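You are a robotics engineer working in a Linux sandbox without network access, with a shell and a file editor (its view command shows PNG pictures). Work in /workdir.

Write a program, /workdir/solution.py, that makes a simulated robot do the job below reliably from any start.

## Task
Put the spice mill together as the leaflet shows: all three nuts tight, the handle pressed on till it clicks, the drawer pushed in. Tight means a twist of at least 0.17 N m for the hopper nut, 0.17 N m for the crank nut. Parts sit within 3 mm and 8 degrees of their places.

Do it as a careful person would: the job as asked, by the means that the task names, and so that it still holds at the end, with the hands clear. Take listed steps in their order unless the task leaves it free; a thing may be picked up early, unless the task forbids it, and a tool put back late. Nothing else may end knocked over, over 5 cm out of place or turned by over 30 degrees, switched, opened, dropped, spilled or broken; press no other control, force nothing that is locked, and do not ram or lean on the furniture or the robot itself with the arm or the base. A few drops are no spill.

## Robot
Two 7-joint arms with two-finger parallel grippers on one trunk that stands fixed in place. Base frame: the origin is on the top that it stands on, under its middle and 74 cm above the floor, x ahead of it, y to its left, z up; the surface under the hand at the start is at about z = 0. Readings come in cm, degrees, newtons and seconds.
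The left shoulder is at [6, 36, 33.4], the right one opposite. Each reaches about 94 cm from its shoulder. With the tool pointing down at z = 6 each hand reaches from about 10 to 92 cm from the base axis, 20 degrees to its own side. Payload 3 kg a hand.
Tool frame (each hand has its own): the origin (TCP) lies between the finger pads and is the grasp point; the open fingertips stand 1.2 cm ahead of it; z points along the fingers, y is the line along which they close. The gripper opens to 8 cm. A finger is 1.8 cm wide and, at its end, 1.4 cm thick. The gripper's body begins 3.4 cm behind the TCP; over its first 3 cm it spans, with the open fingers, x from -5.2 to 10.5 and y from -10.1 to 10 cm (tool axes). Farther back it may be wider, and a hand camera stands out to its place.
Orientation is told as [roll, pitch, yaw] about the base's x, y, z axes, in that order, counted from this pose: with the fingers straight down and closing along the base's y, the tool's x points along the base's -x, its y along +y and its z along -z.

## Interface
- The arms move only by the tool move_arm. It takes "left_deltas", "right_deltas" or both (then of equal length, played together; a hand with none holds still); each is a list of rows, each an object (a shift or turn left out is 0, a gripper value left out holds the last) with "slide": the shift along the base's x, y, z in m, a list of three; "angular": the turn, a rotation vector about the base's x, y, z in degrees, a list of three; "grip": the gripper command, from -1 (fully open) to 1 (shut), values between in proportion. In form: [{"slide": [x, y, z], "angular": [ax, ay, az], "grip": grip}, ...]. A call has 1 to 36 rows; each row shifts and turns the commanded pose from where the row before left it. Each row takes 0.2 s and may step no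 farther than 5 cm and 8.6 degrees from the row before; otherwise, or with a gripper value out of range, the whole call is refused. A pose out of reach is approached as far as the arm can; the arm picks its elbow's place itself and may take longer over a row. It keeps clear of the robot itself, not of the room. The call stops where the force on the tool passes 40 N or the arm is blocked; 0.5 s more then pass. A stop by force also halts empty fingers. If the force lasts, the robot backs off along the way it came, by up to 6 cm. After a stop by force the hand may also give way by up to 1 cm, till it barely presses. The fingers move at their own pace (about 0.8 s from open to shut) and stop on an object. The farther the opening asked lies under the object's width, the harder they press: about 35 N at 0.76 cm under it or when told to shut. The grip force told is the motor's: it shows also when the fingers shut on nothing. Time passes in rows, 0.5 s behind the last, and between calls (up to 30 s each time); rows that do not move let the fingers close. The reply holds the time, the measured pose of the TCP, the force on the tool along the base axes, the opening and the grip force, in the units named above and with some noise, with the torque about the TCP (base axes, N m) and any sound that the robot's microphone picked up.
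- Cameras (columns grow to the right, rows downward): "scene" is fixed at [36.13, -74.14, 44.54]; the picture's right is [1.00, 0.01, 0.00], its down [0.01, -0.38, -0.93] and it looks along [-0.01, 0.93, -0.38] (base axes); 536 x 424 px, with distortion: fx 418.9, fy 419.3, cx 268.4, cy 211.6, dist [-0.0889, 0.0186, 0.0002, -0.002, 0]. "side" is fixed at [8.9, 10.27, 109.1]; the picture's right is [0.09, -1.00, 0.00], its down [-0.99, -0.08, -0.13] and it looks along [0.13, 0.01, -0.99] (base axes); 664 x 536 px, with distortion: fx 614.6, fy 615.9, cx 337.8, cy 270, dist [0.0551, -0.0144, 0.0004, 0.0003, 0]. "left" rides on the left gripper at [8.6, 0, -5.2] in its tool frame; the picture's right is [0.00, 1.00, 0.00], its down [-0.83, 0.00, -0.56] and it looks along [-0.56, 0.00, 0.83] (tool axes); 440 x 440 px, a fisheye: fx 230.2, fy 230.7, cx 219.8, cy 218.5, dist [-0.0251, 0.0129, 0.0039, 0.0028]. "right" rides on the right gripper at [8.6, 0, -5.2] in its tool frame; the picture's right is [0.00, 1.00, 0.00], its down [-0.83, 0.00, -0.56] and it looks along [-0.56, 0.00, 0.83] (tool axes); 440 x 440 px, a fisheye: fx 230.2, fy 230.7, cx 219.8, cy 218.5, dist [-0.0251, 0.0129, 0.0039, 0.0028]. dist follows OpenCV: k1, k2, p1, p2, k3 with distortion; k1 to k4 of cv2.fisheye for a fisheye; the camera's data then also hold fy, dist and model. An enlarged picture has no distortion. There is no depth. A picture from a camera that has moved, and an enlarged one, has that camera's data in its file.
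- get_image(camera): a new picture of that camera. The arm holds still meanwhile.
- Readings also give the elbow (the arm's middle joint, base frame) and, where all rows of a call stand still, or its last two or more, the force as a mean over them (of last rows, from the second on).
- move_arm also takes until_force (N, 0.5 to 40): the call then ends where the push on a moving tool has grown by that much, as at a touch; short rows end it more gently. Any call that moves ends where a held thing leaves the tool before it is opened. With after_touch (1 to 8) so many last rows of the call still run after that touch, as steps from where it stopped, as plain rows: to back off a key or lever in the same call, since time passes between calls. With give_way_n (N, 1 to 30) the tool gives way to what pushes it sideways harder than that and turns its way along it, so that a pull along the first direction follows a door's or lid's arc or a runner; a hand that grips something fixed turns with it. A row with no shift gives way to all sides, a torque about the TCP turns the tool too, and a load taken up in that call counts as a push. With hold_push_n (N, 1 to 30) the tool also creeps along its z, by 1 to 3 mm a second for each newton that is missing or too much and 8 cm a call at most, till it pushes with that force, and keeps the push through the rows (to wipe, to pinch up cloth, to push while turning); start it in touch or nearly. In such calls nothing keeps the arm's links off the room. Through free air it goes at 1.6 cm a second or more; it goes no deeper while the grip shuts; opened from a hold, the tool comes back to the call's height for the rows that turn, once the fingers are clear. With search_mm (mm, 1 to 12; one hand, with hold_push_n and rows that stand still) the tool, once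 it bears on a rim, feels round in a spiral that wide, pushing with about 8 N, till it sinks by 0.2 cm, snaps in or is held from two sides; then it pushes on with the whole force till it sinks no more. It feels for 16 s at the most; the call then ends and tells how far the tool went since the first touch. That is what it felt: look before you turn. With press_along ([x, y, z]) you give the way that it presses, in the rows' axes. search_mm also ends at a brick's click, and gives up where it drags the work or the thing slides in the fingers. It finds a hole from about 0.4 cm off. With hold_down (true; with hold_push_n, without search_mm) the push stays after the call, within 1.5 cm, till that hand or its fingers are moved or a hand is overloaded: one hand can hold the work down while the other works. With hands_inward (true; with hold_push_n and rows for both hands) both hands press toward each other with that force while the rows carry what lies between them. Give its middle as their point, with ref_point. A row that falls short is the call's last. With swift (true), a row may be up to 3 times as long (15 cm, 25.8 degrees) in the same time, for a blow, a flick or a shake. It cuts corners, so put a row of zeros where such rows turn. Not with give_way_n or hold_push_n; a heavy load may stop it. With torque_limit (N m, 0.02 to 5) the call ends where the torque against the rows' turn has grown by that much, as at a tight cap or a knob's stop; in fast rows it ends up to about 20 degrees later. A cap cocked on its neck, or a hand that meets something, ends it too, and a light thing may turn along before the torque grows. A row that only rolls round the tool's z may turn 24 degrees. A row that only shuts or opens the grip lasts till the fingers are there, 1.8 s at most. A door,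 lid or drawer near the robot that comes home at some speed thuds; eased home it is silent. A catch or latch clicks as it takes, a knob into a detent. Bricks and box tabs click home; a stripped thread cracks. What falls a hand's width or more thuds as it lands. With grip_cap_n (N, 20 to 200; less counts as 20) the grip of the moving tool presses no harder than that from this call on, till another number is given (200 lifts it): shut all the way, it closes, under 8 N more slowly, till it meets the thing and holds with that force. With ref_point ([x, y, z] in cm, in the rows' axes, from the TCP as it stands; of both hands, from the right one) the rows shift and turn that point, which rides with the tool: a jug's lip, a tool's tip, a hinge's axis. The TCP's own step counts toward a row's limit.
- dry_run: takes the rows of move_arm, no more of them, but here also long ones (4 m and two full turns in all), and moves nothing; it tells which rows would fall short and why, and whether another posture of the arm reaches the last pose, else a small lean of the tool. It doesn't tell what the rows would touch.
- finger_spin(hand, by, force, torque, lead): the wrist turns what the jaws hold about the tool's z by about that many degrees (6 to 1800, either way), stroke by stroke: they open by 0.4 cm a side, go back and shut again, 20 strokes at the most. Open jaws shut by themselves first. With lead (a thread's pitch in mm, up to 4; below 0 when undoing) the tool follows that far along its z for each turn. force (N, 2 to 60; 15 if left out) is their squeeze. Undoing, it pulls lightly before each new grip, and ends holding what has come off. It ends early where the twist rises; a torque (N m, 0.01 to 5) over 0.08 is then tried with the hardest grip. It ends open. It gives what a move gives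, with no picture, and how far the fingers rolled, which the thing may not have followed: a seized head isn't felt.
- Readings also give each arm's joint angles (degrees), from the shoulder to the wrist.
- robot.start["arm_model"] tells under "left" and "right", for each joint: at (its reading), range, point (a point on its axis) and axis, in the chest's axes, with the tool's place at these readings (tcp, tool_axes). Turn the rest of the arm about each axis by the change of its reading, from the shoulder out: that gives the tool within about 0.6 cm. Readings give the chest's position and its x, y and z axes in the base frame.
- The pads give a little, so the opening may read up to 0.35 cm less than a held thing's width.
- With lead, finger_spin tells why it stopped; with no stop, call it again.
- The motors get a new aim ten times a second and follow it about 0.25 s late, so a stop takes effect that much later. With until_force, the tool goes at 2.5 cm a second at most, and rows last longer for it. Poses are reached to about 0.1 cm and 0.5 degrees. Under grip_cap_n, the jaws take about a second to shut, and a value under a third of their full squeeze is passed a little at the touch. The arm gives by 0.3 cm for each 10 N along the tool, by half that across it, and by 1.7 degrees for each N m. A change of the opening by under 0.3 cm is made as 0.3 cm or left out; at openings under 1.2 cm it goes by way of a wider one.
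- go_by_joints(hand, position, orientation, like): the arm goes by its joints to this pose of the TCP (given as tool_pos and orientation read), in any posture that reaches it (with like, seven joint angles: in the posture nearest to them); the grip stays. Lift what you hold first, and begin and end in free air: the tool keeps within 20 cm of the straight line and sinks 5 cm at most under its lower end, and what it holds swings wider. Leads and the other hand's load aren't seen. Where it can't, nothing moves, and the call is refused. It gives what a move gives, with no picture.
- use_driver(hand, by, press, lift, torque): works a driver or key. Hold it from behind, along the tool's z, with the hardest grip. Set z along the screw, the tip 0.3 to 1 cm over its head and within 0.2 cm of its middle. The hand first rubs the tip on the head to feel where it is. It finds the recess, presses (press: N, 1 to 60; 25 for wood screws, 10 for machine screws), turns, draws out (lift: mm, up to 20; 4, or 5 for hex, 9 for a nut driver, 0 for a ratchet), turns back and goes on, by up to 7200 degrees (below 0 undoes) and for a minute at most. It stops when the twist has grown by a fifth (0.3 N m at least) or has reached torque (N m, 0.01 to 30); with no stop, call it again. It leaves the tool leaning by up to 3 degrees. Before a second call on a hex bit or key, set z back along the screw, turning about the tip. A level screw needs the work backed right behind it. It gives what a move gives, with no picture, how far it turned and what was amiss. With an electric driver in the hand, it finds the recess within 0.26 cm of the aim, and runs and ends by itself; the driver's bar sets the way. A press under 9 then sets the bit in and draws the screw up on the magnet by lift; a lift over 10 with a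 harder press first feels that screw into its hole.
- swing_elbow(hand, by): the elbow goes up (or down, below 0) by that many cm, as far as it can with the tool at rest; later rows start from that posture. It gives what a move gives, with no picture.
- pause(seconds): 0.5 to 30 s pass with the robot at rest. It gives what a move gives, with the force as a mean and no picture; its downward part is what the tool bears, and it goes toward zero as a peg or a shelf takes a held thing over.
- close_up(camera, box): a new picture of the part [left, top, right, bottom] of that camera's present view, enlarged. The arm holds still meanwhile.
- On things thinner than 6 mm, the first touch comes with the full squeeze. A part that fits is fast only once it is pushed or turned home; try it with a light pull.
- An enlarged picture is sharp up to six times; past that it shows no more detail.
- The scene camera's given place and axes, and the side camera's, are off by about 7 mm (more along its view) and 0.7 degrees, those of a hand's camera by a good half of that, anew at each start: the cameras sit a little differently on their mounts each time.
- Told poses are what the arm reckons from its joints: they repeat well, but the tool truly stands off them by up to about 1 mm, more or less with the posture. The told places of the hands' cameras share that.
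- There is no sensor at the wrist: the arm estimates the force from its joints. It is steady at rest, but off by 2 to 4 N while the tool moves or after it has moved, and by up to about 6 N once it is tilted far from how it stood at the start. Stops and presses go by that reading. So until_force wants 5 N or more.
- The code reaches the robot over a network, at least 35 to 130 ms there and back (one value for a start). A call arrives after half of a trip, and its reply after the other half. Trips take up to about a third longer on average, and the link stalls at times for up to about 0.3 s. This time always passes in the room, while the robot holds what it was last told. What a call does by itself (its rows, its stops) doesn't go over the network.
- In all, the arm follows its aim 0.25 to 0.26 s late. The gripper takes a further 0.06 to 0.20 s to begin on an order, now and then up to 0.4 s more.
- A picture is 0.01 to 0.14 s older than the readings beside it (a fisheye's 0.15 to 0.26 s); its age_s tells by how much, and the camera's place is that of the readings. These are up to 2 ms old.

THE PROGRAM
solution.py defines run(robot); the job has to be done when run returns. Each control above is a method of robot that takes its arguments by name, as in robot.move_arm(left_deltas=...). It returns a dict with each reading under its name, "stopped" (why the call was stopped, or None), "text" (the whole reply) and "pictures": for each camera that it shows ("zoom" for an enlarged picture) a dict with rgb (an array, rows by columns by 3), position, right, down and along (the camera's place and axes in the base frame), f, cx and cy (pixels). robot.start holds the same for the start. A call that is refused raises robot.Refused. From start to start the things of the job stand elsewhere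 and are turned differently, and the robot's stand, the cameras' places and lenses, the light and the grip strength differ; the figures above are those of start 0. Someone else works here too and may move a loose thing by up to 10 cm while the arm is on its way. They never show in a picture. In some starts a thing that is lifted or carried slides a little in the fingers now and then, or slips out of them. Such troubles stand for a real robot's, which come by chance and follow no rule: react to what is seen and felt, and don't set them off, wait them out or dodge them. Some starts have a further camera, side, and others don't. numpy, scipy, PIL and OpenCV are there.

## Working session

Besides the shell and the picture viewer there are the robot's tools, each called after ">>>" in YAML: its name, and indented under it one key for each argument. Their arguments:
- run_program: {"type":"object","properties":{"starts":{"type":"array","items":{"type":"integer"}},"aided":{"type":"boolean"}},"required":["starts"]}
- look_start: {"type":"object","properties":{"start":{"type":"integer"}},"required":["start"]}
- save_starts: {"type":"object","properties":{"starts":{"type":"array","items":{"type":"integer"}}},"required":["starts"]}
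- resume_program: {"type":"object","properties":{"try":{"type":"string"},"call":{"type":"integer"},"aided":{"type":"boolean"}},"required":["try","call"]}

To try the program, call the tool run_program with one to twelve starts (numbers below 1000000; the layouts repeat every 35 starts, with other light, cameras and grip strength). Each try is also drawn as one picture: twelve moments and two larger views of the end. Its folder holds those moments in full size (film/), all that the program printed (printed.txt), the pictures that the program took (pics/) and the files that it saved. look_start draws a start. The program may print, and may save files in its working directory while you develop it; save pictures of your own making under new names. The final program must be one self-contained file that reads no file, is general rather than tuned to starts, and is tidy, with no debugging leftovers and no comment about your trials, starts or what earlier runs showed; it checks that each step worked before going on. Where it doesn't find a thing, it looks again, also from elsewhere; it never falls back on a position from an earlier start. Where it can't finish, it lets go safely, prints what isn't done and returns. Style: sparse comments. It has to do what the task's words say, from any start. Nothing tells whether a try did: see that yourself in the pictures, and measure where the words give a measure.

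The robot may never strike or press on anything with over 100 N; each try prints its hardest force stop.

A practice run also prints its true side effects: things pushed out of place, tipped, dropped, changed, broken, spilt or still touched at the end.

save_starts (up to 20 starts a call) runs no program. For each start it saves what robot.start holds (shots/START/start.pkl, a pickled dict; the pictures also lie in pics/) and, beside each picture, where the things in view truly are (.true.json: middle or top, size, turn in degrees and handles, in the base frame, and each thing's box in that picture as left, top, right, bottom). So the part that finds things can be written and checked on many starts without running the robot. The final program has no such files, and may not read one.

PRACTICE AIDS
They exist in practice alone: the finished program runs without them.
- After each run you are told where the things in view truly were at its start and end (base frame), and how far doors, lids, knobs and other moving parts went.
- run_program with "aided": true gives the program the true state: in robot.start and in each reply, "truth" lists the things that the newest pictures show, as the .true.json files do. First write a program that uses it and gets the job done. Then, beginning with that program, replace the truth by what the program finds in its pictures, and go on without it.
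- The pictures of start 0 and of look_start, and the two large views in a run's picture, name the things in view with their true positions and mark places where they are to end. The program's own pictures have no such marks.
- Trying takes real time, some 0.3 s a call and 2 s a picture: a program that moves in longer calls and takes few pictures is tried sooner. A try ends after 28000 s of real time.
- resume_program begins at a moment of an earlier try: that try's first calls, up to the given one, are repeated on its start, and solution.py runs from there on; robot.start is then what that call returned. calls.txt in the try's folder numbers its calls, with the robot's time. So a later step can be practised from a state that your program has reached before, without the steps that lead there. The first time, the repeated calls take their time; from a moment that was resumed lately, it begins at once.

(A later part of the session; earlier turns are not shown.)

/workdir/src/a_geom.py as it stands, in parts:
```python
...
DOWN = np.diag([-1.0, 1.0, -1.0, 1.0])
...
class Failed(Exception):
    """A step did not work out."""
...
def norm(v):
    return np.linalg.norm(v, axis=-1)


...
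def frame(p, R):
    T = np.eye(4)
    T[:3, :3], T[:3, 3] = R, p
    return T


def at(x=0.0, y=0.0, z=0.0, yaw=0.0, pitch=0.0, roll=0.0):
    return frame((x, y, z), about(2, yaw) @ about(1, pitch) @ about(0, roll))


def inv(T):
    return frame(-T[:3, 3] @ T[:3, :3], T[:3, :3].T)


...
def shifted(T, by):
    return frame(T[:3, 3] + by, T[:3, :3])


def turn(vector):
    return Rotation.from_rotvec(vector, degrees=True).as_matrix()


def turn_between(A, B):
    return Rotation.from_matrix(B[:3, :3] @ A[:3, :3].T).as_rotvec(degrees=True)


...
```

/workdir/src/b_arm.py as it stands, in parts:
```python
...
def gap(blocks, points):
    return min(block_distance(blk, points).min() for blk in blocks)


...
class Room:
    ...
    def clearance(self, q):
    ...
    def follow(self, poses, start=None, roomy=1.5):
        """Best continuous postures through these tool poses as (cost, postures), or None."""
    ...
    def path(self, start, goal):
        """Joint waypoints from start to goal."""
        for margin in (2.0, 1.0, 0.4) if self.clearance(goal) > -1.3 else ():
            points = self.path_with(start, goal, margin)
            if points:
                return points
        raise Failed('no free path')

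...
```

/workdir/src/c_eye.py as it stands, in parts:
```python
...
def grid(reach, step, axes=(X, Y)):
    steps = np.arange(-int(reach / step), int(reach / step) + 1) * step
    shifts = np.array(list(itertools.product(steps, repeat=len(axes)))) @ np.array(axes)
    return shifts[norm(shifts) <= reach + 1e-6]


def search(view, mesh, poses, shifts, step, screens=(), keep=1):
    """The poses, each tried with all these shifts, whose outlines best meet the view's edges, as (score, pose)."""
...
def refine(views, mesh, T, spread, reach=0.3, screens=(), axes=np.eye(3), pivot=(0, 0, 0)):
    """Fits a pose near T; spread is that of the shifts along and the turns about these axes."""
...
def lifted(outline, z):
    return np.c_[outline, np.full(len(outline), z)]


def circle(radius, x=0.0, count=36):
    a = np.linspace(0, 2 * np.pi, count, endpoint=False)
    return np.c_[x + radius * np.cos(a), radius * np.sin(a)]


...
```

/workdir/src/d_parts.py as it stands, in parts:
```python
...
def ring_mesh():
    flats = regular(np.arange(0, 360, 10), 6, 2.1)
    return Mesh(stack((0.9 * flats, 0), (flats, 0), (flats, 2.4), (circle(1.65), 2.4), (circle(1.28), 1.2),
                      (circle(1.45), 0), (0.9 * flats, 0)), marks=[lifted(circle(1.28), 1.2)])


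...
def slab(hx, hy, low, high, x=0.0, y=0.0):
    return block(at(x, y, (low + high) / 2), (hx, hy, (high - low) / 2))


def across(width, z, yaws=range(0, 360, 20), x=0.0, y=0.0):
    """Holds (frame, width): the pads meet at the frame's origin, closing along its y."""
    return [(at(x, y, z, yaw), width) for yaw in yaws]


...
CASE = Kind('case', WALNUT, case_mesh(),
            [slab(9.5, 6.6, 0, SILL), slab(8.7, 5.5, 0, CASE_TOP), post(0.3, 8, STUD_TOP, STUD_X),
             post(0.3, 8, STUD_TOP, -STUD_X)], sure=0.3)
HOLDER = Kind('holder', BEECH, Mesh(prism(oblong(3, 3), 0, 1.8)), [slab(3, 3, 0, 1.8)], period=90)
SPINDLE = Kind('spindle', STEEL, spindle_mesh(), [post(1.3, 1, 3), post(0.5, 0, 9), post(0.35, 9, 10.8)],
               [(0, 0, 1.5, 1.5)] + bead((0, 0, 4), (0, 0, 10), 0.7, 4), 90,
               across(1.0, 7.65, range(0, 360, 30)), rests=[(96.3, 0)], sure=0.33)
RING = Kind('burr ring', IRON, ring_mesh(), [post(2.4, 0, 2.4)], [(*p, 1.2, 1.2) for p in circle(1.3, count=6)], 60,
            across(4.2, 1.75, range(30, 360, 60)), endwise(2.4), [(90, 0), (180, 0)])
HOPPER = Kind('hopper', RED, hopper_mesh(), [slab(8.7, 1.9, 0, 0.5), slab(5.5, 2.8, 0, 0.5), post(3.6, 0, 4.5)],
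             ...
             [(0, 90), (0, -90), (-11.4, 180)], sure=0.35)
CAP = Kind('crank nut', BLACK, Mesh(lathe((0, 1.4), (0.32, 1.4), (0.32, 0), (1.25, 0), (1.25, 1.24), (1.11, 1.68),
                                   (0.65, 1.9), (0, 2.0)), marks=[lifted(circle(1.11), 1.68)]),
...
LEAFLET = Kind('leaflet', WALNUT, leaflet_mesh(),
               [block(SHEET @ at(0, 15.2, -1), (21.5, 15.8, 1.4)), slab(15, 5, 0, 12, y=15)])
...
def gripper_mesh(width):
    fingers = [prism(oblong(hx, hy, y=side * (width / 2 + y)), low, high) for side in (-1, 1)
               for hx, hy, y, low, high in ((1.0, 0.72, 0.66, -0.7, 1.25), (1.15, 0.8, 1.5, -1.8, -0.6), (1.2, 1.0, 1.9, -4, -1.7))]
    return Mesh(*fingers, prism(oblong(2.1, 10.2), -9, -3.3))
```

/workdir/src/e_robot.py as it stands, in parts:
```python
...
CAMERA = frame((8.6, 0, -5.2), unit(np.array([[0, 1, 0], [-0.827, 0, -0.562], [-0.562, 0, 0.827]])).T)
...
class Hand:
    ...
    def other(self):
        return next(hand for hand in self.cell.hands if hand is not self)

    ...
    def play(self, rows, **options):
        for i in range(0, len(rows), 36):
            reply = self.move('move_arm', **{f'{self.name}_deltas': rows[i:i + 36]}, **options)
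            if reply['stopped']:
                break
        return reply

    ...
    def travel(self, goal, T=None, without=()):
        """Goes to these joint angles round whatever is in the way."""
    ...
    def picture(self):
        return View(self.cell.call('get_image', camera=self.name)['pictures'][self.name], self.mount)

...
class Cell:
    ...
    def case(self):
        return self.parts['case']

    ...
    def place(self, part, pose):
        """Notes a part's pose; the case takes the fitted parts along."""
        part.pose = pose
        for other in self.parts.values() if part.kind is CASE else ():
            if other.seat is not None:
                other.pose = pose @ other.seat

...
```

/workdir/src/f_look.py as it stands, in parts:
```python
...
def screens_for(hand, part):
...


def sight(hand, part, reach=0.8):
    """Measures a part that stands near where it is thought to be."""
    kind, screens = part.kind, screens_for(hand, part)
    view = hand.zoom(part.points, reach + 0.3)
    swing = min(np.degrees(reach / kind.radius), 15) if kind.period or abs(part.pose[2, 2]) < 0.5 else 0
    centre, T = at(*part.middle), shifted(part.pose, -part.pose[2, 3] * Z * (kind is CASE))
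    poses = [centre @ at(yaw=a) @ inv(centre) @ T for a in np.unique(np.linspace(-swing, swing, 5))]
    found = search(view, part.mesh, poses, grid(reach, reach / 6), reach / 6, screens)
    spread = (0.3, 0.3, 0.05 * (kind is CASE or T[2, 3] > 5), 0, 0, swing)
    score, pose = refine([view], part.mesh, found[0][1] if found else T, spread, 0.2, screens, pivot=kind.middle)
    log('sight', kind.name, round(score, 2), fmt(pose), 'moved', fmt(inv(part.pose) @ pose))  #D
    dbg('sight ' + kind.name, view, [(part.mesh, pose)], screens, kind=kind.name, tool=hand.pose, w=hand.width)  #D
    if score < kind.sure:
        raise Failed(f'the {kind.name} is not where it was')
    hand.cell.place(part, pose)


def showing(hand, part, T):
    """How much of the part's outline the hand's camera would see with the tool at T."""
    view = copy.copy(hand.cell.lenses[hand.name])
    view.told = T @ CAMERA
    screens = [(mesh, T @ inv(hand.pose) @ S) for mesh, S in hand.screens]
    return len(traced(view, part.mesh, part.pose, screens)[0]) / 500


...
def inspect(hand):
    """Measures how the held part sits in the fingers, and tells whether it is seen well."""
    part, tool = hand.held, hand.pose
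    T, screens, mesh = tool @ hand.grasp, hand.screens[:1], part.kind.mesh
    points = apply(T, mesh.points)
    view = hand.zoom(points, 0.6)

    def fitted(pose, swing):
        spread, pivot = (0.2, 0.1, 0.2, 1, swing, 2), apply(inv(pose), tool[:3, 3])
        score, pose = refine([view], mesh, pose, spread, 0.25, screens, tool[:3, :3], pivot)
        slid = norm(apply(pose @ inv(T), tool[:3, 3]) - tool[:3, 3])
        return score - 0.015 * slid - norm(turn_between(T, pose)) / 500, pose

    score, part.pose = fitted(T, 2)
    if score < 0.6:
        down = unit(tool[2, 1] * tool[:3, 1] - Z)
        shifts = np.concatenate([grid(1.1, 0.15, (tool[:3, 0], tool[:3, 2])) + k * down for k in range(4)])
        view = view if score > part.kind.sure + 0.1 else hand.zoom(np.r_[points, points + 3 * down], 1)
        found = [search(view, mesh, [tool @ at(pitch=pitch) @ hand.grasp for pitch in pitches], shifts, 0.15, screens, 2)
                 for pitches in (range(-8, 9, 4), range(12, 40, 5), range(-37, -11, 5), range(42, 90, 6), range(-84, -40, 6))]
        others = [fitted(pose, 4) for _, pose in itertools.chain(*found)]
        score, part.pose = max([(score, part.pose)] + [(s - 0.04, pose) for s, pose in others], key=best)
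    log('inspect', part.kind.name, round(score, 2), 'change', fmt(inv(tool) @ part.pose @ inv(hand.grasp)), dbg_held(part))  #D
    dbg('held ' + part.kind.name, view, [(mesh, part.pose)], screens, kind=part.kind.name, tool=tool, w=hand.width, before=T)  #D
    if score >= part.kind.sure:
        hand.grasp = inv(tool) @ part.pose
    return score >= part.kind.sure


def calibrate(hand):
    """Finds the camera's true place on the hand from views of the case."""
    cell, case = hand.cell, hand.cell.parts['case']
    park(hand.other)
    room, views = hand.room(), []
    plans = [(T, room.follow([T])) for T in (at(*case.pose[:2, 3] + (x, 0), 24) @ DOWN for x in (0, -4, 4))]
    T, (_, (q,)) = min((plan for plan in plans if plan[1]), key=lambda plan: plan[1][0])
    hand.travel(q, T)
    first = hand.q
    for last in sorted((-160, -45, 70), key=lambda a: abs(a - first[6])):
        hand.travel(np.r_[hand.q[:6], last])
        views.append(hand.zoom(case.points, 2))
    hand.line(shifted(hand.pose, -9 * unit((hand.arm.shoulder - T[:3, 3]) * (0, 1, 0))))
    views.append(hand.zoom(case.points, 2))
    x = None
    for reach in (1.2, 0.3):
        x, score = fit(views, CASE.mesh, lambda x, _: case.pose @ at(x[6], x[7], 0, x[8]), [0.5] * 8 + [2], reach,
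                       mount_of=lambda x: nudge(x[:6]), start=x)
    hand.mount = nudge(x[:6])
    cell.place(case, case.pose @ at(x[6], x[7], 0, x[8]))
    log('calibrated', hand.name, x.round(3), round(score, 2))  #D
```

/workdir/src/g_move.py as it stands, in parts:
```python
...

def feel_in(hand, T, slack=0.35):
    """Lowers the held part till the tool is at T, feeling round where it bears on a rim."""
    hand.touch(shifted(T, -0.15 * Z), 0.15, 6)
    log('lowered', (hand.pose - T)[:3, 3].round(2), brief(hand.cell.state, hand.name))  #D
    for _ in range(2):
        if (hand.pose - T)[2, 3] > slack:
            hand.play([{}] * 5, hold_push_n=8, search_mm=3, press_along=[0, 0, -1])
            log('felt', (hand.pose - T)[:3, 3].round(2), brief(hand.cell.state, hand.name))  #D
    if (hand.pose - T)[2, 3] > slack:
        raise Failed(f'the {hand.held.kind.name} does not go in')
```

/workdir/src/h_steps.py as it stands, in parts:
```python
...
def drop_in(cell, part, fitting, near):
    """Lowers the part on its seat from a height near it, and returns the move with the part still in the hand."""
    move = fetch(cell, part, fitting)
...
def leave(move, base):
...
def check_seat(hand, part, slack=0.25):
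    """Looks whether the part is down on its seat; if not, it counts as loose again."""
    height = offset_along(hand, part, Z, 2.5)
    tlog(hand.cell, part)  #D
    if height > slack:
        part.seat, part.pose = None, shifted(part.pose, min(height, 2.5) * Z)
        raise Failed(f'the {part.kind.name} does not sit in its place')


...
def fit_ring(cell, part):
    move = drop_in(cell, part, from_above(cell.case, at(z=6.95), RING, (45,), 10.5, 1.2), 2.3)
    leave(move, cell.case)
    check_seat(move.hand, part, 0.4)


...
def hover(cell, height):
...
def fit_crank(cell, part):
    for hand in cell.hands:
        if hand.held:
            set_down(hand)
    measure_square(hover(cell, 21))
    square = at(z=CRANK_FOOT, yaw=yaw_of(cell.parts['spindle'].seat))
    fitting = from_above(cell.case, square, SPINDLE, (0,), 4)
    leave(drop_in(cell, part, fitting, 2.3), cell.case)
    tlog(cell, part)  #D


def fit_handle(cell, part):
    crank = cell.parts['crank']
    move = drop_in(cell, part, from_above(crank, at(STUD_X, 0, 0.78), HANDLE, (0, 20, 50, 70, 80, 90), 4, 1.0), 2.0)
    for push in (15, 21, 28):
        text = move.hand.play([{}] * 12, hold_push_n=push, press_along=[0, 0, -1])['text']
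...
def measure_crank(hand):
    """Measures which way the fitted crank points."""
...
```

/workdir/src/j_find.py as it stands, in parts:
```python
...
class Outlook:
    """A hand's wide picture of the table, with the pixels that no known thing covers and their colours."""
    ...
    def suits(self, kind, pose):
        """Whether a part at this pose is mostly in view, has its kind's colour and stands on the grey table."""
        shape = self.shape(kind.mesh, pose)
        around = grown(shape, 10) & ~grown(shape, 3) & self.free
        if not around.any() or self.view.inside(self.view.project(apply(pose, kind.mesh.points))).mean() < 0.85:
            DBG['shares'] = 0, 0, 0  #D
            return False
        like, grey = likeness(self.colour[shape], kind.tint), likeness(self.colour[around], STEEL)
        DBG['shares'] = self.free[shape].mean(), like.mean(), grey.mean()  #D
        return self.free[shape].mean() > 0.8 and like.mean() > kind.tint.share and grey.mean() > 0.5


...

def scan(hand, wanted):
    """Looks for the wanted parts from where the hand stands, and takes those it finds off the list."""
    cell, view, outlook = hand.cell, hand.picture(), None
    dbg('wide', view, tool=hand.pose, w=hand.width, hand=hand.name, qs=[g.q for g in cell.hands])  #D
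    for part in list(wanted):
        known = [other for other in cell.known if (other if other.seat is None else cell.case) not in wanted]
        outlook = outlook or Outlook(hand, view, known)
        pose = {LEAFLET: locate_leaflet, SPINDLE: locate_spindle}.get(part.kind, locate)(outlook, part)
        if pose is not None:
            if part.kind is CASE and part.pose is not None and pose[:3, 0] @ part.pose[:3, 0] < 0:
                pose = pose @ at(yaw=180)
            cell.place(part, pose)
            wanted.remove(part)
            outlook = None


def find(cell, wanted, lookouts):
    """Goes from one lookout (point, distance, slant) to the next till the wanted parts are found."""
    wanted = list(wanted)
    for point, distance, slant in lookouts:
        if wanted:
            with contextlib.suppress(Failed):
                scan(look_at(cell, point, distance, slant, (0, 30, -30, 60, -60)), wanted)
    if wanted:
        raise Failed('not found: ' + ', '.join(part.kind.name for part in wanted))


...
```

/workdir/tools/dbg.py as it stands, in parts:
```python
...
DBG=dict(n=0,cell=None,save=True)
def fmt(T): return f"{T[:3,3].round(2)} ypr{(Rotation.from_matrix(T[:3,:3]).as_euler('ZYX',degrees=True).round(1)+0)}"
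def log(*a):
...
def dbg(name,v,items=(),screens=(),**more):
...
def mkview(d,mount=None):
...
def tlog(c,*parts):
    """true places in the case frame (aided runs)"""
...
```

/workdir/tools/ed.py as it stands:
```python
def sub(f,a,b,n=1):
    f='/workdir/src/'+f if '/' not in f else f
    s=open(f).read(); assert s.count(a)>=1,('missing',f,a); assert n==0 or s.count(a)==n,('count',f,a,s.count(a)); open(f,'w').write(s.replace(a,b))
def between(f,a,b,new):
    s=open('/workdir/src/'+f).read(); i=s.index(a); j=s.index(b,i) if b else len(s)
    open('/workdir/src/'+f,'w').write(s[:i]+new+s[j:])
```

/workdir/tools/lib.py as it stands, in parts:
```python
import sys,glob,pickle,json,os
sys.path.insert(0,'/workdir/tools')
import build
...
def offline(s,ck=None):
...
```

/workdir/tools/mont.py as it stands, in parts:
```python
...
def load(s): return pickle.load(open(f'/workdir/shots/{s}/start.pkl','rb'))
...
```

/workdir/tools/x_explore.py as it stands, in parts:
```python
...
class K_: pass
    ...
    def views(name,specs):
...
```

```bash
cd /workdir/tools && cat > /tmp/e.py <<'EOF'
import sys; sys.path.insert(0,'/workdir/tools')
from ed import *
between('f_look.py',"def sight(","def showing(",'''def sight(hand, part, reach=0.8):
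    """Measures a part near where it is thought to be: level on the table, or any way if it is loose on the mill."""
    kind, screens, start = part.kind, screens_for(hand, part), part.pose
    view, eye = hand.zoom(part.points, reach + 0.3), (hand.pose @ CAMERA)[:3, 3]
    perched = part.seat is None and start[2, 3] > 5
    swing = min(np.degrees(reach / kind.radius), 15) if kind.period or abs(start[2, 2]) < 0.5 else 0
    middle, T = part.middle, shifted(start, -start[2, 3] * Z * (kind is CASE))
    poses = [frame(middle, turn(tilt + a * Z)) @ shifted(T, -middle)
             for a in np.unique(np.linspace(-swing, swing, 5)) for tilt in grid(14 * perched, 7)]
    found = search(view, part.mesh, poses, grid(reach, reach / 6, np.eye(3)[:2 + perched]), reach / 6, screens, 1 + 2 * perched)
    spread = (0.3, 0.3, 0.05 if kind is CASE else 0.15, 4 * perched, 4 * perched, swing)
    score, pose = max((refine([view], part.mesh, T, spread, 0.2, screens, pivot=kind.middle) for _, T in found or [(0, T)]),
                      key=best)
    dbg('sight ' + kind.name, view, [(part.mesh, pose)], screens, kind=kind.name, tool=hand.pose, w=hand.width)  #D
    if kind is not CASE and start[2, 3] < 5:
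        pose = shifted(pose, (middle - eye) / (middle - eye)[2] * (start - pose)[2, 3])
    log('sight', kind.name, round(score, 2), fmt(pose), 'moved', fmt(inv(part.pose) @ pose))  #D
    if score < kind.sure:
        raise Failed(f'the {kind.name} is not where it was')
    hand.cell.place(part, pose)


''')
sub('f_look.py',"spread, pivot = (0.2, 0.1, 0.2, 1, swing, 2), apply","spread, pivot = (0.2, 0.1, 0.2, swing / 3, swing, swing / 2), apply")
sub('f_look.py',"        return score - 0.015 * slid - norm(turn_between(T, pose)) / 500, pose\n","        return score - 0.015 * slid - norm(turn_between(T, pose)) / 500 - swing / 100, pose\n")
sub('f_look.py',"    score, part.pose = fitted(T, 2)\n","    score, part.pose = max(fitted(T, 0), fitted(T, 3), key=best)\n")
sub('f_look.py',"[(s - 0.04, pose) for s, pose in others]","[(s - 0.02, pose) for s, pose in others]")
between('f_look.py',"    room, views = hand.room(), []","    x = None",'''    room, views, stations = hand.room(), [], []
    spins = np.array([-160, -45, 70])
    for shift in grid(12, 4):
        plan = room.follow([at(*(case.pose[:3, 3] + shift)[:2], 24) @ DOWN])
        if plan and room.clearance(np.c_[np.tile(plan[1][0, :6], (3, 1)), spins]).min() > 1:
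            stations.append((plan[0] + norm(shift) / 6, shift, plan[1][0]))
    pairs = [(a[0] + b[0] / 2 + norm(a[2] - b[2]) / 100, a[2], b[2]) for a in stations for b in stations if norm(a[1] - b[1]) > 7]
    if not pairs:
        raise Failed(f'the {hand.name} hand does not get over the case')
    _, first, second = min(pairs, key=best)
    for q in [np.r_[first[:6], last] for last in sorted(spins, key=lambda a: -abs(a - second[6]))] + [second]:
        hand.travel(q)
        views.append(hand.zoom(case.points, 2))
''')
sub('d_parts.py',"(circle(1.45), 0), (0.9 * flats, 0)), marks=[lifted(circle(1.28), 1.2)])","(circle(1.45), 0), (0.9 * flats, 0)))")
sub('d_parts.py',"across(4.2, 1.75, range(30, 360, 60))","across(4.2, 2.35, range(30, 360, 60))")
sub('d_parts.py',"(0.32, 0), (1.25, 0), (1.25, 1.24), (1.11, 1.68),","(0.32, 0), (1.23, 0), (1.23, 1.24), (1.11, 1.68),")
sub('h_steps.py',"RING, (45,), 10.5, 1.2), 2.3)","RING, (45,), 10.5, 0.8), 2.3)")
sub('g_move.py',"def feel_in(hand, T, slack=0.35):","def feel_in(hand, T, slack=0.19):")
sub('g_move.py',"""    for _ in range(2):
        if (hand.pose - T)[2, 3] > slack:
            hand.play([{}] * 5, hold_push_n=8, search_mm=3,""","""    for width in (3, 4):
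        if (hand.pose - T)[2, 3] > slack:
            hand.play([{}] * 5, hold_push_n=8, search_mm=width,""")
sub('h_steps.py',"shifted(part.pose, min(height, 2.5) * Z)","shifted(part.pose, (height if np.isfinite(height) else 0.8) * Z)")
sub('h_steps.py',"""    leave(drop_in(cell, part, fitting, 2.3), cell.case)
    tlog(cell, part)  #D
""","""    leave(drop_in(cell, part, fitting, 2.3), cell.case)
    tlog(cell, part)  #D
    try:
        measure_crank(hover(cell, 22))
    except Failed:
        part.seat = None
        raise
""")
sub('j_find.py',"grey.mean() > 0.5","grey.mean() > 0.75")
between('j_find.py',"def scan(","def find(",'''def scan(hand, wanted):
    """Looks for the wanted parts from where the hand stands, and takes those it finds off the list.

    A part that was taken for a piece of a bigger one goes back on the list.
    """
    cell, view = hand.cell, hand.picture()
    dbg('wide', view, tool=hand.pose, w=hand.width, hand=hand.name, qs=[g.q for g in cell.hands])  #D
    for part in [part for part in cell.parts.values() if part in wanted]:
        known = [other for other in cell.known if (other if other.seat is None else cell.case) not in wanted]
        lesser = [other for other in known if cell.unseen and other.kind.radius < part.kind.radius and other.kind is not HOLDER]
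        outlook = Outlook(hand, view, [other for other in known if other not in lesser])
        pose = {LEAFLET: locate_leaflet, SPINDLE: locate_spindle}.get(part.kind, locate)(outlook, part)
        if pose is not None:
            if part.kind is CASE and part.pose is not None and pose[:3, 0] @ part.pose[:3, 0] < 0:
                pose = pose @ at(yaw=180)
            cell.place(part, pose)
            wanted.remove(part)
            wanted += [other for other in lesser if gap(part.blocks, other.middle[None]) < 0.8]


''')
EOF
python3 /tmp/e.py && cat > t_r.py <<'EOF'
from lib import *
import lib
G=lib.__dict__; DBG['save']=False; G['log']=lambda *a:print(*a)
class H:
    def __init__(s,c,d): s.cell,s.d,s.held=c,d,None; s.pose=d['tool']; s.width=d['w']; s.screens=[(gripper_mesh(d['w']),d['tool'])]
    def zoom(s,*a): return mkview(s.d)
for run,s in (('040_start2',2),('040_start13',13),('040_start20',20),('037_start0',0)):
  c=offline(s)
  for f in sorted(glob.glob(f'/workdir/runs/{run}/d*sight_burr_ring.pkl'))[:3]+sorted(glob.glob(f'/workdir/runs/{run}/d*sight_crank_nut.pkl'))[:1]:
    d=pickle.load(open(f,'rb')); p=c.parts[d['kind']]; p.pose=d['poses'][0]
    if p.pose[2,3]>5: p.pose=at(28.2,7.7,7.75,-87); c.parts['spindle'].pose=at(28.2,7.7,5.47)
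    t=time.time()
    try: sight(H(c,d),p)
    except Failed as e: print(e)
  for f in sorted(glob.glob(f'/workdir/runs/{run}/d*held_burr_ring.pkl'))[:1]+sorted(glob.glob(f'/workdir/runs/{run}/d*held_crank.pkl'))[:4]:
    d=pickle.load(open(f,'rb')); h=H(c,d); h.held=c.parts[d['kind']]; h.grasp=inv(d['tool'])@d['before']; inspect(h)
EOF
OMP_NUM_THREADS=1 python3 t_r.py 2>&1 | sed 's/  */ /g' | cut -c1-130; python3 - <<'EOF'
import sys; sys.path.insert(0,'/workdir/tools')
from lib import *
import lib
G=lib.__dict__; bad=[]
for s in range(35):
    c=offline(s); c.unseen=[slab(100,100,0,12)]; c.parts={k:c.parts[k] for k in('case','leaflet')}
    for h in c.hands:
        room=h.room(); n=[]
        for shift in grid(12,4):
            plan=room.follow([at(*(c.case.pose[:3,3]+shift)[:2],24)@DOWN])
            if plan and room.clearance(np.c_[np.tile(plan[1][0,:6],(3,1)),[-160,-45,70]]).min()>1: n.append(norm(shift))
        if len(n)<20: bad.append((s,h.name,len(n),round(min(n,default=99),1)))
print(bad)
EOF
```

```text
sight burr ring 0.63 [44.47 56.55 -0. ] ypr[36.5 0. 0. ] moved [-0.02 0.01 -0. ] ypr[0.3 0. 0. ]
sight burr ring 0.63 [44.54 56.55 -0. ] ypr[36.4 0. 0. ] moved [-0. 0. 0.] ypr[1.7 0. 0. ]
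sight burr ring 0.64 [44.45 56.55 -0. ] ypr[36.5 0. 0. ] moved [-0.02 0.01 0. ] ypr[0.5 0. 0. ]
sight crank nut 0.75 [34.56 4.59 -0. ] ypr[-2.1 0. 0. ] moved [ 0.03 0.02 -0. ] ypr[0. 0. 0.]
inspect burr ring 0.53 change [-0.17 0.02 0.21] ypr[0. 0. 0.] 
inspect crank 0.71 change [-0.06 0.02 0.12] ypr[0. 0. 0.] 
inspect crank 0.51 change [-0.03 0.06 -0.04] ypr[0. 0. 0.] 
inspect crank 0.66 change [-0.01 0.07 0.05] ypr[0. 0. 0.] 
inspect crank 0.65 change [-0.1 -0.03 0.07] ypr[0. 0. 0.] 
sight burr ring 0.71 [24.42 24.73 -0. ] ypr[20. 0. 0.] moved [-0. -0. -0.] ypr[0. 0. 0.]
sight burr ring 0.69 [28.37 7.54 7.58] ypr[-87.7 -12.1 1.6] moved [ 0.17 0.16 -0.17] ypr[ -0.7 -12.1 1.6]
sight burr ring 0.78 [28.31 7.41 7.65] ypr[-87.3 -13.4 -0.2] moved [ 0.29 0.1 -0.1 ] ypr[ -0.3 -13.4 -0.2]
inspect burr ring 0.61 change [-0.03 0.03 0.15] ypr[0. 0. 0.] 
sight burr ring 0.75 [51.34 30.18 -0. ] ypr[27.8 0. 0. ] moved [-0.01 -0. 0. ] ypr[0.4 0. 0. ]
sight crank nut 0.8 [ 31.24 -33.06 -0. ] ypr[4.7 0. 0. ] moved [ 0.02 -0.02 0. ] ypr[0. 0. 0.]
inspect burr ring 0.58 change [-0.13 0. 0.15] ypr[0. 0. 0.] 
inspect crank 0.69 change [-0.11 0.04 0.08] ypr[-0.3 1.6 0.8] 
inspect crank 0.8 change [ 0.05 0.02 -0.06] ypr[0. 0. 0.] 
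inspect crank 0.74 change [-0.09 -0.12 0.05] ypr[-0.2 -0.2 0. ] 
inspect crank 0.76 change [-0.1 0.02 0.08] ypr[0. 0. 0.] 
sight burr ring 0.68 [16.59 17.24 -0.16] ypr[9.4 0. 0. ] moved [-0. -0.01 0. ] ypr[0. 0. 0.]
sight burr ring 0.71 [ 31.95 -31.94 -0.11] ypr[29. 0. 0.] moved [-0.02 -0.02 0. ] ypr[0.1 0. 0. ]
sight crank nut 0.02 [ 9.48 -17.94 -0. ] ypr[1.4 0. 0. ] moved [ 0.58 -0.54 -0. ] ypr[0. 0. 0.]
the crank nut is not where it was
inspect burr ring 0.53 change [-0.01 0.04 0.07] ypr[ 0.6 -0.9 -0.5] 
inspect crank 0.72 change [0.03 0.06 0.04] ypr[0. 0. 0.] 
inspect crank 0.79 change [ 0.04 -0.05 -0.05] ypr[-0.1 0.6 0.1] 
inspect crank 0.84 change [ 0.05 0.03 -0.03] ypr[0. 0. 0.] 
[(29, 'left', 11, np.float64(4.0)), (29, 'right', 12, np.float64(4.0)), (30, 'left', 18, np.float64(0.0)), (30, 'right', 17, np.float64(0.0))]
```

```bash
cd /workdir && ls && wc -l src/*.py && cat tools/all.sh && cat tools/lg.sh && cat tools/build.py
```

```text
cal0.pkl
cal1.pkl
dims.pkl
pics
runs
shots
solution.py
src
src_old1
start0
tools
truth_all.json
v
    95 src/a_geom.py
   241 src/b_arm.py
   287 src/c_eye.py
   197 src/d_parts.py
   194 src/e_robot.py
   152 src/f_look.py
   306 src/g_move.py
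   301 src/h_steps.py
   187 src/i_drawer.py
   233 src/j_find.py
    77 src/k_run.py
  2270 total
#!/bin/bash
# usage: all.sh flags starts...
f=$1; shift; a=(); b=(); i=0; for s in "$@"; do if (( i++ % 2 )); then b+=($s); else a+=($s); fi; done
cd /workdir/tools; export OMP_NUM_THREADS=1
python3 fake.py $f "${a[@]}" > /tmp/f0.txt 2>&1 & python3 fake.py $f "${b[@]}" > /tmp/f1.txt 2>&1; wait; sort -n /tmp/f0.txt /tmp/f1.txt | tr -d "'" | cut -c1-330
#!/bin/bash
# usage: lg.sh run_dir [from-step-regex]  : compact log
grep -v -e '] stroke' -e CHECKPOINT -e 'changed by as much' -e '] aligned' -e 'inspect.* 0\.[6-9]' -e 'sight.* 0\.[6-9][0-9]* \[' $1/log.txt | sed -n "/${2:-.}/,\$p" | sed 's/  */ /g; s/ M\[[^]]*\]//; s/\[ /[/g' | cut -c1-${3:-190}
import sys,glob,re
final='--final' in sys.argv
extra=[a for a in sys.argv[1:] if a.endswith('.py')]
ck=[a for a in sys.argv[1:] if a.endswith('.pkl')]
def source(final=False,extra=()):
    s=''.join(open(f).read() for f in sorted(glob.glob('/workdir/src/*.py')))
    if final: s=''.join(l for l in s.splitlines(True) if not l.rstrip().endswith('#D'))
    else: s+=open('/workdir/tools/dbg.py').read()+''.join(open(f).read() for f in extra)
    return s.rstrip()+'\n'
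if __name__=='__main__':
    s=source(final,extra)
    import json; s=s.replace('LAYOUTS=None','LAYOUTS='+repr({k:[{a:t[a] for a in('name','centre','yaw')} for t in v] for k,v in json.load(open('/workdir/truth_all.json')).items()}))
    if ck:
        import base64,pickle; b=open(ck[0],'rb').read(); s=s.replace('RESUME=None','RESUME='+repr(base64.b64encode(b))); s=s.replace('FIRST:',(re.findall(r'ck_(\d+)',ck[0]) or ['0'])[0]+':'); print('resume at call',pickle.loads(b)['ncalls'])
    compile(s,'solution.py','exec'); open('/workdir/solution.py','w').write(s); print(len(s.splitlines()),'lines')
```

```bash
cd /workdir && cat src/a_geom.py src/b_arm.py
```

```text
"""Assembles the spice mill with two arms. Lengths are in cm, angles in degrees."""
import collections
import contextlib
import copy
import functools
import itertools

import cv2
import numpy as np
from scipy.spatial.transform import Rotation

X, Y, Z = np.eye(3)
DOWN = np.diag([-1.0, 1.0, -1.0, 1.0])
HANDS = ('left', 'right')


class Failed(Exception):
    """A step did not work out."""


# ---------------------------------------------------------------- geometry

def best(scored):
    return scored[0]


def norm(v):
    return np.linalg.norm(v, axis=-1)


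def unit(v):
    return v / (norm(v)[..., None] + 1e-12)


def wrap(angle, period=360):
    return (angle + period / 2) % period - period / 2


def about(axis, angle):
    """Rotation matrices about the coordinate axis 0, 1 or 2."""
    a = np.radians(angle)
    j, k = (axis + 1) % 3, (axis + 2) % 3
    R = np.zeros(np.shape(a) + (3, 3))
    R[..., axis, axis] = 1
    R[..., j, j] = R[..., k, k] = np.cos(a)
    R[..., k, j] = np.sin(a)
    R[..., j, k] = -np.sin(a)
    return R


def frame(p, R):
    T = np.eye(4)
    T[:3, :3], T[:3, 3] = R, p
    return T


def at(x=0.0, y=0.0, z=0.0, yaw=0.0, pitch=0.0, roll=0.0):
    return frame((x, y, z), about(2, yaw) @ about(1, pitch) @ about(0, roll))


def inv(T):
    return frame(-T[:3, 3] @ T[:3, :3], T[:3, :3].T)


def apply(T, points):
    return np.asarray(points, float) @ T[:3, :3].T + T[:3, 3]


def shifted(T, by):
    return frame(T[:3, 3] + by, T[:3, :3])


def turn(vector):
    return Rotation.from_rotvec(vector, degrees=True).as_matrix()


def turn_between(A, B):
    return Rotation.from_matrix(B[:3, :3] @ A[:3, :3].T).as_rotvec(degrees=True)


def angle_between(a, b):
    return np.degrees(np.arctan2(norm(np.cross(a, b)), np.dot(a, b)))


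def heading(v):
    return np.degrees(np.arctan2(v[1], v[0]))


def yaw_of(T):
    return heading(T[:3, 0])


def blend(A, B, s):
    return frame(A[:3, 3] + s * (B[:3, 3] - A[:3, 3]), turn(s * turn_between(A, B)) @ A[:3, :3])


# ---------------------------------------------------------------- arm model

LINKS = np.array([[0, 0, 0], [0, 0, 0], [0, 0, 0], [8.25, 0, 31.6], [-8.25, 0, 38.4], [0, 0, 0], [-8.8, 0, 20.7]])


def bead(a, b, radius, count):
    return [(*p, radius) for p in np.linspace(a, b, count)]


# Spheres (x, y, z, radius) in the frame of each joint; the last frame is the tool's.
LINK_SPHERES = {
    0: bead((0, -6, 0), (0, 6, 0), 6.8, 3),
    2: bead((0, 0, 9), (0, 0, 22), 6.5, 3),
    3: bead((0, -5.5, 0), (0, 5.5, 0), 6.8, 3) + bead((-8.25, 0, 8), (-8.25, 0, 16), 6.5, 2),
    4: bead((0, 0, -16), (0, 0, -8), 7.0, 2) + bead((0, -6, 0), (0, 6, 0), 5.4, 4),
    6: bead((0, 0, -24.5), (0, 0, -14), 5.0, 3) + bead((0, -6, -12.5), (0, 6, -12.5), 3.6, 2)
    + bead((0, -7.3, -8.2), (0, 7.3, -8.2), 3.4, 6) + bead((0, -8.4, -5.3), (0, 8.4, -5.3), 2.3, 11)
    + [(-3.6, 0, -7.6, 2.4), (5.5, 0, -8.2, 1.6), (9.2, 0, -6.2, 2.0)],
}
OWNER = np.concatenate([[link] * len(spheres) for link, spheres in LINK_SPHERES.items()])
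LINK_RADII = np.concatenate([np.array(spheres)[:, 3] for spheres in LINK_SPHERES.values()])


def finger_spheres(width):
    shape = [(-0.4, 0.7, 0.6, 0.7), (0.4, 0.7, 0.6, 0.7), (0, 0.9, -0.6, 1.0), (0, 1.5, -2.2, 1.3)]
    return np.array([(x, side * (width / 2 + y), z, r) for side in (-1, 1) for x, y, z, r in shape])


class Kinematics:
    def __init__(self, model, chest):
        self.shoulder = chest + model['point'][0]
        limit = np.array([125, 100, 115, 176, 142, 155, 166])[:, None]
        self.range = np.clip(np.array(model['range'], float), -limit, limit)
        self.sign = np.where(np.arange(7) % 2, 1.0, np.sign(model['axis'][0][2]))

    def frames(self, q):
        b = np.asarray(q, float) * self.sign
        p, R, out = self.shoulder + np.zeros(b.shape[:-1] + (3,)), np.eye(3), []
        for i in range(7):
            p = p + R @ LINKS[i]
            R = R @ about(2 - i % 2, b[..., i])
            out.append((p, R))
        return out

    def tool(self, q):
        return frame(*self.frames(q)[-1])

    def slack(self, q):
        return np.minimum(q - self.range[:, 0], self.range[:, 1] - q)

    def postures(self, T, step=3.0):
        """All joint angles that put the tool at T, sampled along the last joint."""
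        last = np.arange(*self.range[6], step) * self.sign[6]
        b7 = np.tile(last, 4)
        wrist_side, shoulder_side = np.repeat([[1, 1, -1, -1], [1, -1, 1, -1]], len(last), axis=1)
        R6 = T[:3, :3] @ about(2, -b7)
        wrist = T[:3, 3] - self.shoulder - R6 @ LINKS[6]
        upper, fore = norm(LINKS[3]), norm(LINKS[4])
        with np.errstate(invalid='ignore'):
            b4 = np.degrees(np.arccos((norm(wrist) ** 2 - upper ** 2 - fore ** 2) / (2 * upper * fore)))
            b4 += angle_between(LINKS[3], LINKS[4])
            v4 = about(1, -b4) @ LINKS[3] + LINKS[4]
            v6 = np.einsum('nji,nj->ni', R6, wrist)
            sin5 = -v6[:, 1] / v4[:, 0]
            cos5 = wrist_side * np.sqrt(1 - sin5 ** 2)
        b5 = np.degrees(np.arctan2(sin5, cos5))
        b6 = np.degrees(np.arctan2(v4[:, 0] * cos5, v4[:, 2]) - np.arctan2(v6[:, 0], v6[:, 2]))
        b6 = wrap(b6 - 70) + 70
        R3 = R6 @ about(1, -b6) @ about(2, -b5) @ about(1, -b4) * shoulder_side[:, None, None]
        b1 = np.degrees(np.arctan2(R3[:, 1, 2], R3[:, 0, 2]))
        b2 = shoulder_side * np.degrees(np.arccos(np.clip(R3[:, 2, 2] * shoulder_side, -1, 1)))
        b3 = np.degrees(np.arctan2(R3[:, 2, 1], -R3[:, 2, 0]))
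        q = np.c_[b1, b2, b3, b4, b5, b6, b7] * self.sign
        return q[(self.slack(q) > 2).all(1)]

    def awkwardness(self, q):
        near_limit = np.maximum(0, 1 - self.slack(q) / [20, 20, 20, 10, 20, 15, 20]) ** 2
        stretched = np.maximum(0, 65 - q[..., 3]) / 25
        return (q[..., 0] / 90) ** 4 + (q[..., 2] / 70) ** 2 + (q[..., 4] / 110) ** 2 + 2 * near_limit.sum(-1) + stretched ** 2

    def spheres(self, q, extra):
        """Centres and radii that cover the arm, with extra spheres riding on the tool."""
        frames = self.frames(np.atleast_2d(q))
        centres = []
        for link, spheres in (*LINK_SPHERES.items(), (6, extra)):
            p, R = frames[link]
            centres.append(p[:, None] + np.asarray(spheres)[:, :3] @ R.transpose(0, 2, 1))
        return np.concatenate(centres, 1), np.r_[LINK_RADII, extra[:, 3]]


def block(T, half, rounding=0.0):
    """A box about T with rounded upright edges; a cylinder where the rounding is its half width."""
    return T, np.array(half, float), rounding


def block_distance(blk, points):
    T, half, rounding = blk
    d = np.abs((points - T[:3, 3]) @ T[:3, :3]) - half
    dx, dy = d[..., 0] + rounding, d[..., 1] + rounding
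    flat = np.hypot(np.maximum(dx, 0), np.maximum(dy, 0)) + np.minimum(np.maximum(dx, dy), 0) - rounding
    return np.hypot(np.maximum(flat, 0), np.maximum(d[..., 2], 0)) + np.minimum(np.maximum(flat, d[..., 2]), 0)


def gap(blocks, points):
    return min(block_distance(blk, points).min() for blk in blocks)


def stand_blocks(shoulders):
    blocks = [block(at(z=5), (5.8, 5.8, 5), 5.8), block(at(-2.5, 0, 11.3), (11, 3.2, 2.2)),
              block(at(-12.8, 0, 48, pitch=-19.5), (2.5, 2.5, 40), 2.5)]
    for x, y, _ in shoulders:
        blocks += [block(at(x, y, 14), (6.5, 6.5, 14), 6.5), block(at(x - 4, y, 7.5), (11.9, 9.8, 7.5), 8)]
    return blocks


class Room:
    """What one arm has to keep clear of, and the search for postures and paths in it."""

    def __init__(self, arm, extra, blocks, stand, other, squeeze):
        self.arm, self.extra, self.blocks, self.stand, self.other = arm, extra, blocks, stand, other
        self.squeeze = squeeze

    def clearance(self, q):
        c, r = self.arm.spheres(q, self.extra)
        owner = np.r_[OWNER, [7] * len(self.extra)]
        clear = np.where(owner < 7, c[..., 2] - r, 9.0)
        for blk in self.blocks:
            clear = np.minimum(clear, block_distance(blk, c) - r)
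        clear += self.squeeze * (owner == 6) - 1.5 * (owner < 6)
        far, near = owner >= 3, owner <= 2
        for blk in self.stand:
            clear[:, far] = np.minimum(clear[:, far], block_distance(blk, c[:, far]) - r[far] - 0.3)
        wrist = (owner >= 4) & (np.arange(len(r)) > np.argmax(owner == 4) + 1)
        own = norm(c[:, wrist, None] - c[:, None, near]) - r[wrist, None] - r[near]
        oc, orad = self.other
        square = (c ** 2).sum(-1)[..., None] + (oc ** 2).sum(-1) - 2 * c @ oc.T
        other = np.sqrt(np.maximum(square, 0)) - r[:, None] - orad - 1.0
        return np.minimum(clear.min(1), np.minimum(own.min((1, 2)), other.min((1, 2))))

    def follow(self, poses, start=None, roomy=1.5):
        """Best continuous postures through these tool poses as (cost, postures), or None."""
        steps = [poses[0]]
        for A, B in zip(poses, poses[1:]):
            count = int(max(norm(B[:3, 3] - A[:3, 3]) / 3, norm(turn_between(A, B)) / 15)) + 1
            steps += [blend(A, B, (i + 1) / count) for i in range(count)]
        chain = self.arm.postures(steps[0], 6.0) if start is None else np.array([start])
        chain = chain[np.argsort(self.arm.awkwardness(chain))[:40], None]
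        for T in steps[1:]:
            options = self.arm.postures(T)
            if not len(options) or not len(chain):
                return None
            jump = norm(chain[:, -1, None] - options)
            chain = np.concatenate([chain, options[jump.argmin(1), None]], 1)[jump.min(1) < 32]
        if not len(chain):
            return None
        cost = self.arm.awkwardness(chain).max(1)
        order = np.argsort(cost)
        for pick in (order[:3], order[3::2]):
            if len(pick):
                clear = self.clearance(chain[pick].reshape(-1, 7)).reshape(len(pick), -1).min(1)
                total = np.where(clear > 0, cost[pick] + 2 * np.maximum(0, 1 - clear / roomy) ** 2, np.inf)
                if np.isfinite(total.min()):
                    return total.min(), chain[pick[total.argmin()]]
        return None

    def path(self, start, goal):
        """Joint waypoints from start to goal."""
        for margin in (2.0, 1.0, 0.4) if self.clearance(goal) > -1.3 else ():
            points = self.path_with(start, goal, margin)
            if points:
                return points
        raise Failed('no free path')

    def path_with(self, start, goal, margin):
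        ends = np.minimum(self.clearance(np.array([start, goal])) - 0.15, margin)

        def free(a, b):
            q = np.linspace(a, b, int(np.abs(b - a) @ [1, 1, 0.8, 0.8, 0.4, 0.4, 0.2] / 2) + 2)
            need = np.minimum(ends[0] + margin / 50 * norm(q - start), ends[1] + margin / 50 * norm(q - goal))
            need = np.minimum(need, margin)
            return all((self.clearance(q[s]) >= need[s]).all() for s in (slice(None, None, 7), slice(None)))

        if free(start, goal):
            return [goal]
        raised = [self.raised(q) for q in (start, goal)]
        for a, b in sorted(itertools.product(*raised), key=lambda ab: norm(ab[0] - start) + norm(ab[1] - goal)):
            if free(start, a) and free(b, goal) and free(a, b):
                return self.shortened([start, a, b, goal], free)
        return self.shortened(self.grow(start, goal, raised, free), free)

    def raised(self, q):
        T, out = self.arm.tool(q), [q]
        outward = unit((T[:3, 3] - self.arm.shoulder) * (1, 1, 0))
        for by in (6 * Z, 14 * Z, 24 * Z, 8 * Z + 10 * outward):
            options = self.arm.postures(shifted(T, by))
            if len(options):
                out.append(options[norm(options - q).argmin()])
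        return out

    def grow(self, start, goal, raised, free):
        """Two random trees that grow toward each other."""
        rng = np.random.default_rng(0)
        trees = [[(root, None)] + [(q, 0) for q in more[1:] if free(root, q)]
                 for root, more in zip((start, goal), raised)]

        def extend(tree, aim, steps):
            index = norm(np.array([q for q, _ in tree]) - aim).argmin()
            for _ in range(steps):
                q = tree[index][0]
                new = q + (aim - q) * min(1, 30 / (norm(aim - q) + 1e-9))
                if not free(q, new):
                    break
                tree.append((new, index))
                index = len(tree) - 1
                if norm(new - aim) < 1e-6:
                    break
            return index

        def branch(tree, index):
            return [] if index is None else [tree[index][0]] + branch(tree, tree[index][1])

        for i in range(500):
            aim = start + rng.uniform() * (goal - start) + rng.normal(0, 20 + i / 10, 7)
            aim = np.clip(aim, self.arm.range[:, 0] + 6, np.minimum(self.arm.range[:, 1] - 6, 168))
            aim[5] = min(aim[5], 130)
            a, b = i % 2, 1 - i % 2
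            tips = {a: extend(trees[a], aim, 2)}
            tips[b] = extend(trees[b], trees[a][tips[a]][0], 20)
            if norm(trees[0][tips[0]][0] - trees[1][tips[1]][0]) < 1e-6:
                return branch(trees[0], tips[0])[::-1] + branch(trees[1], tips[1])[1:]
        return []

    @staticmethod
    def shortened(points, free):
        out, i = [], 0
        while i < len(points) - 1:
            i = next(j for j in range(len(points) - 1, i, -1) if j == i + 1 or free(points[i], points[j]))
            out.append(points[i])
        return out
```

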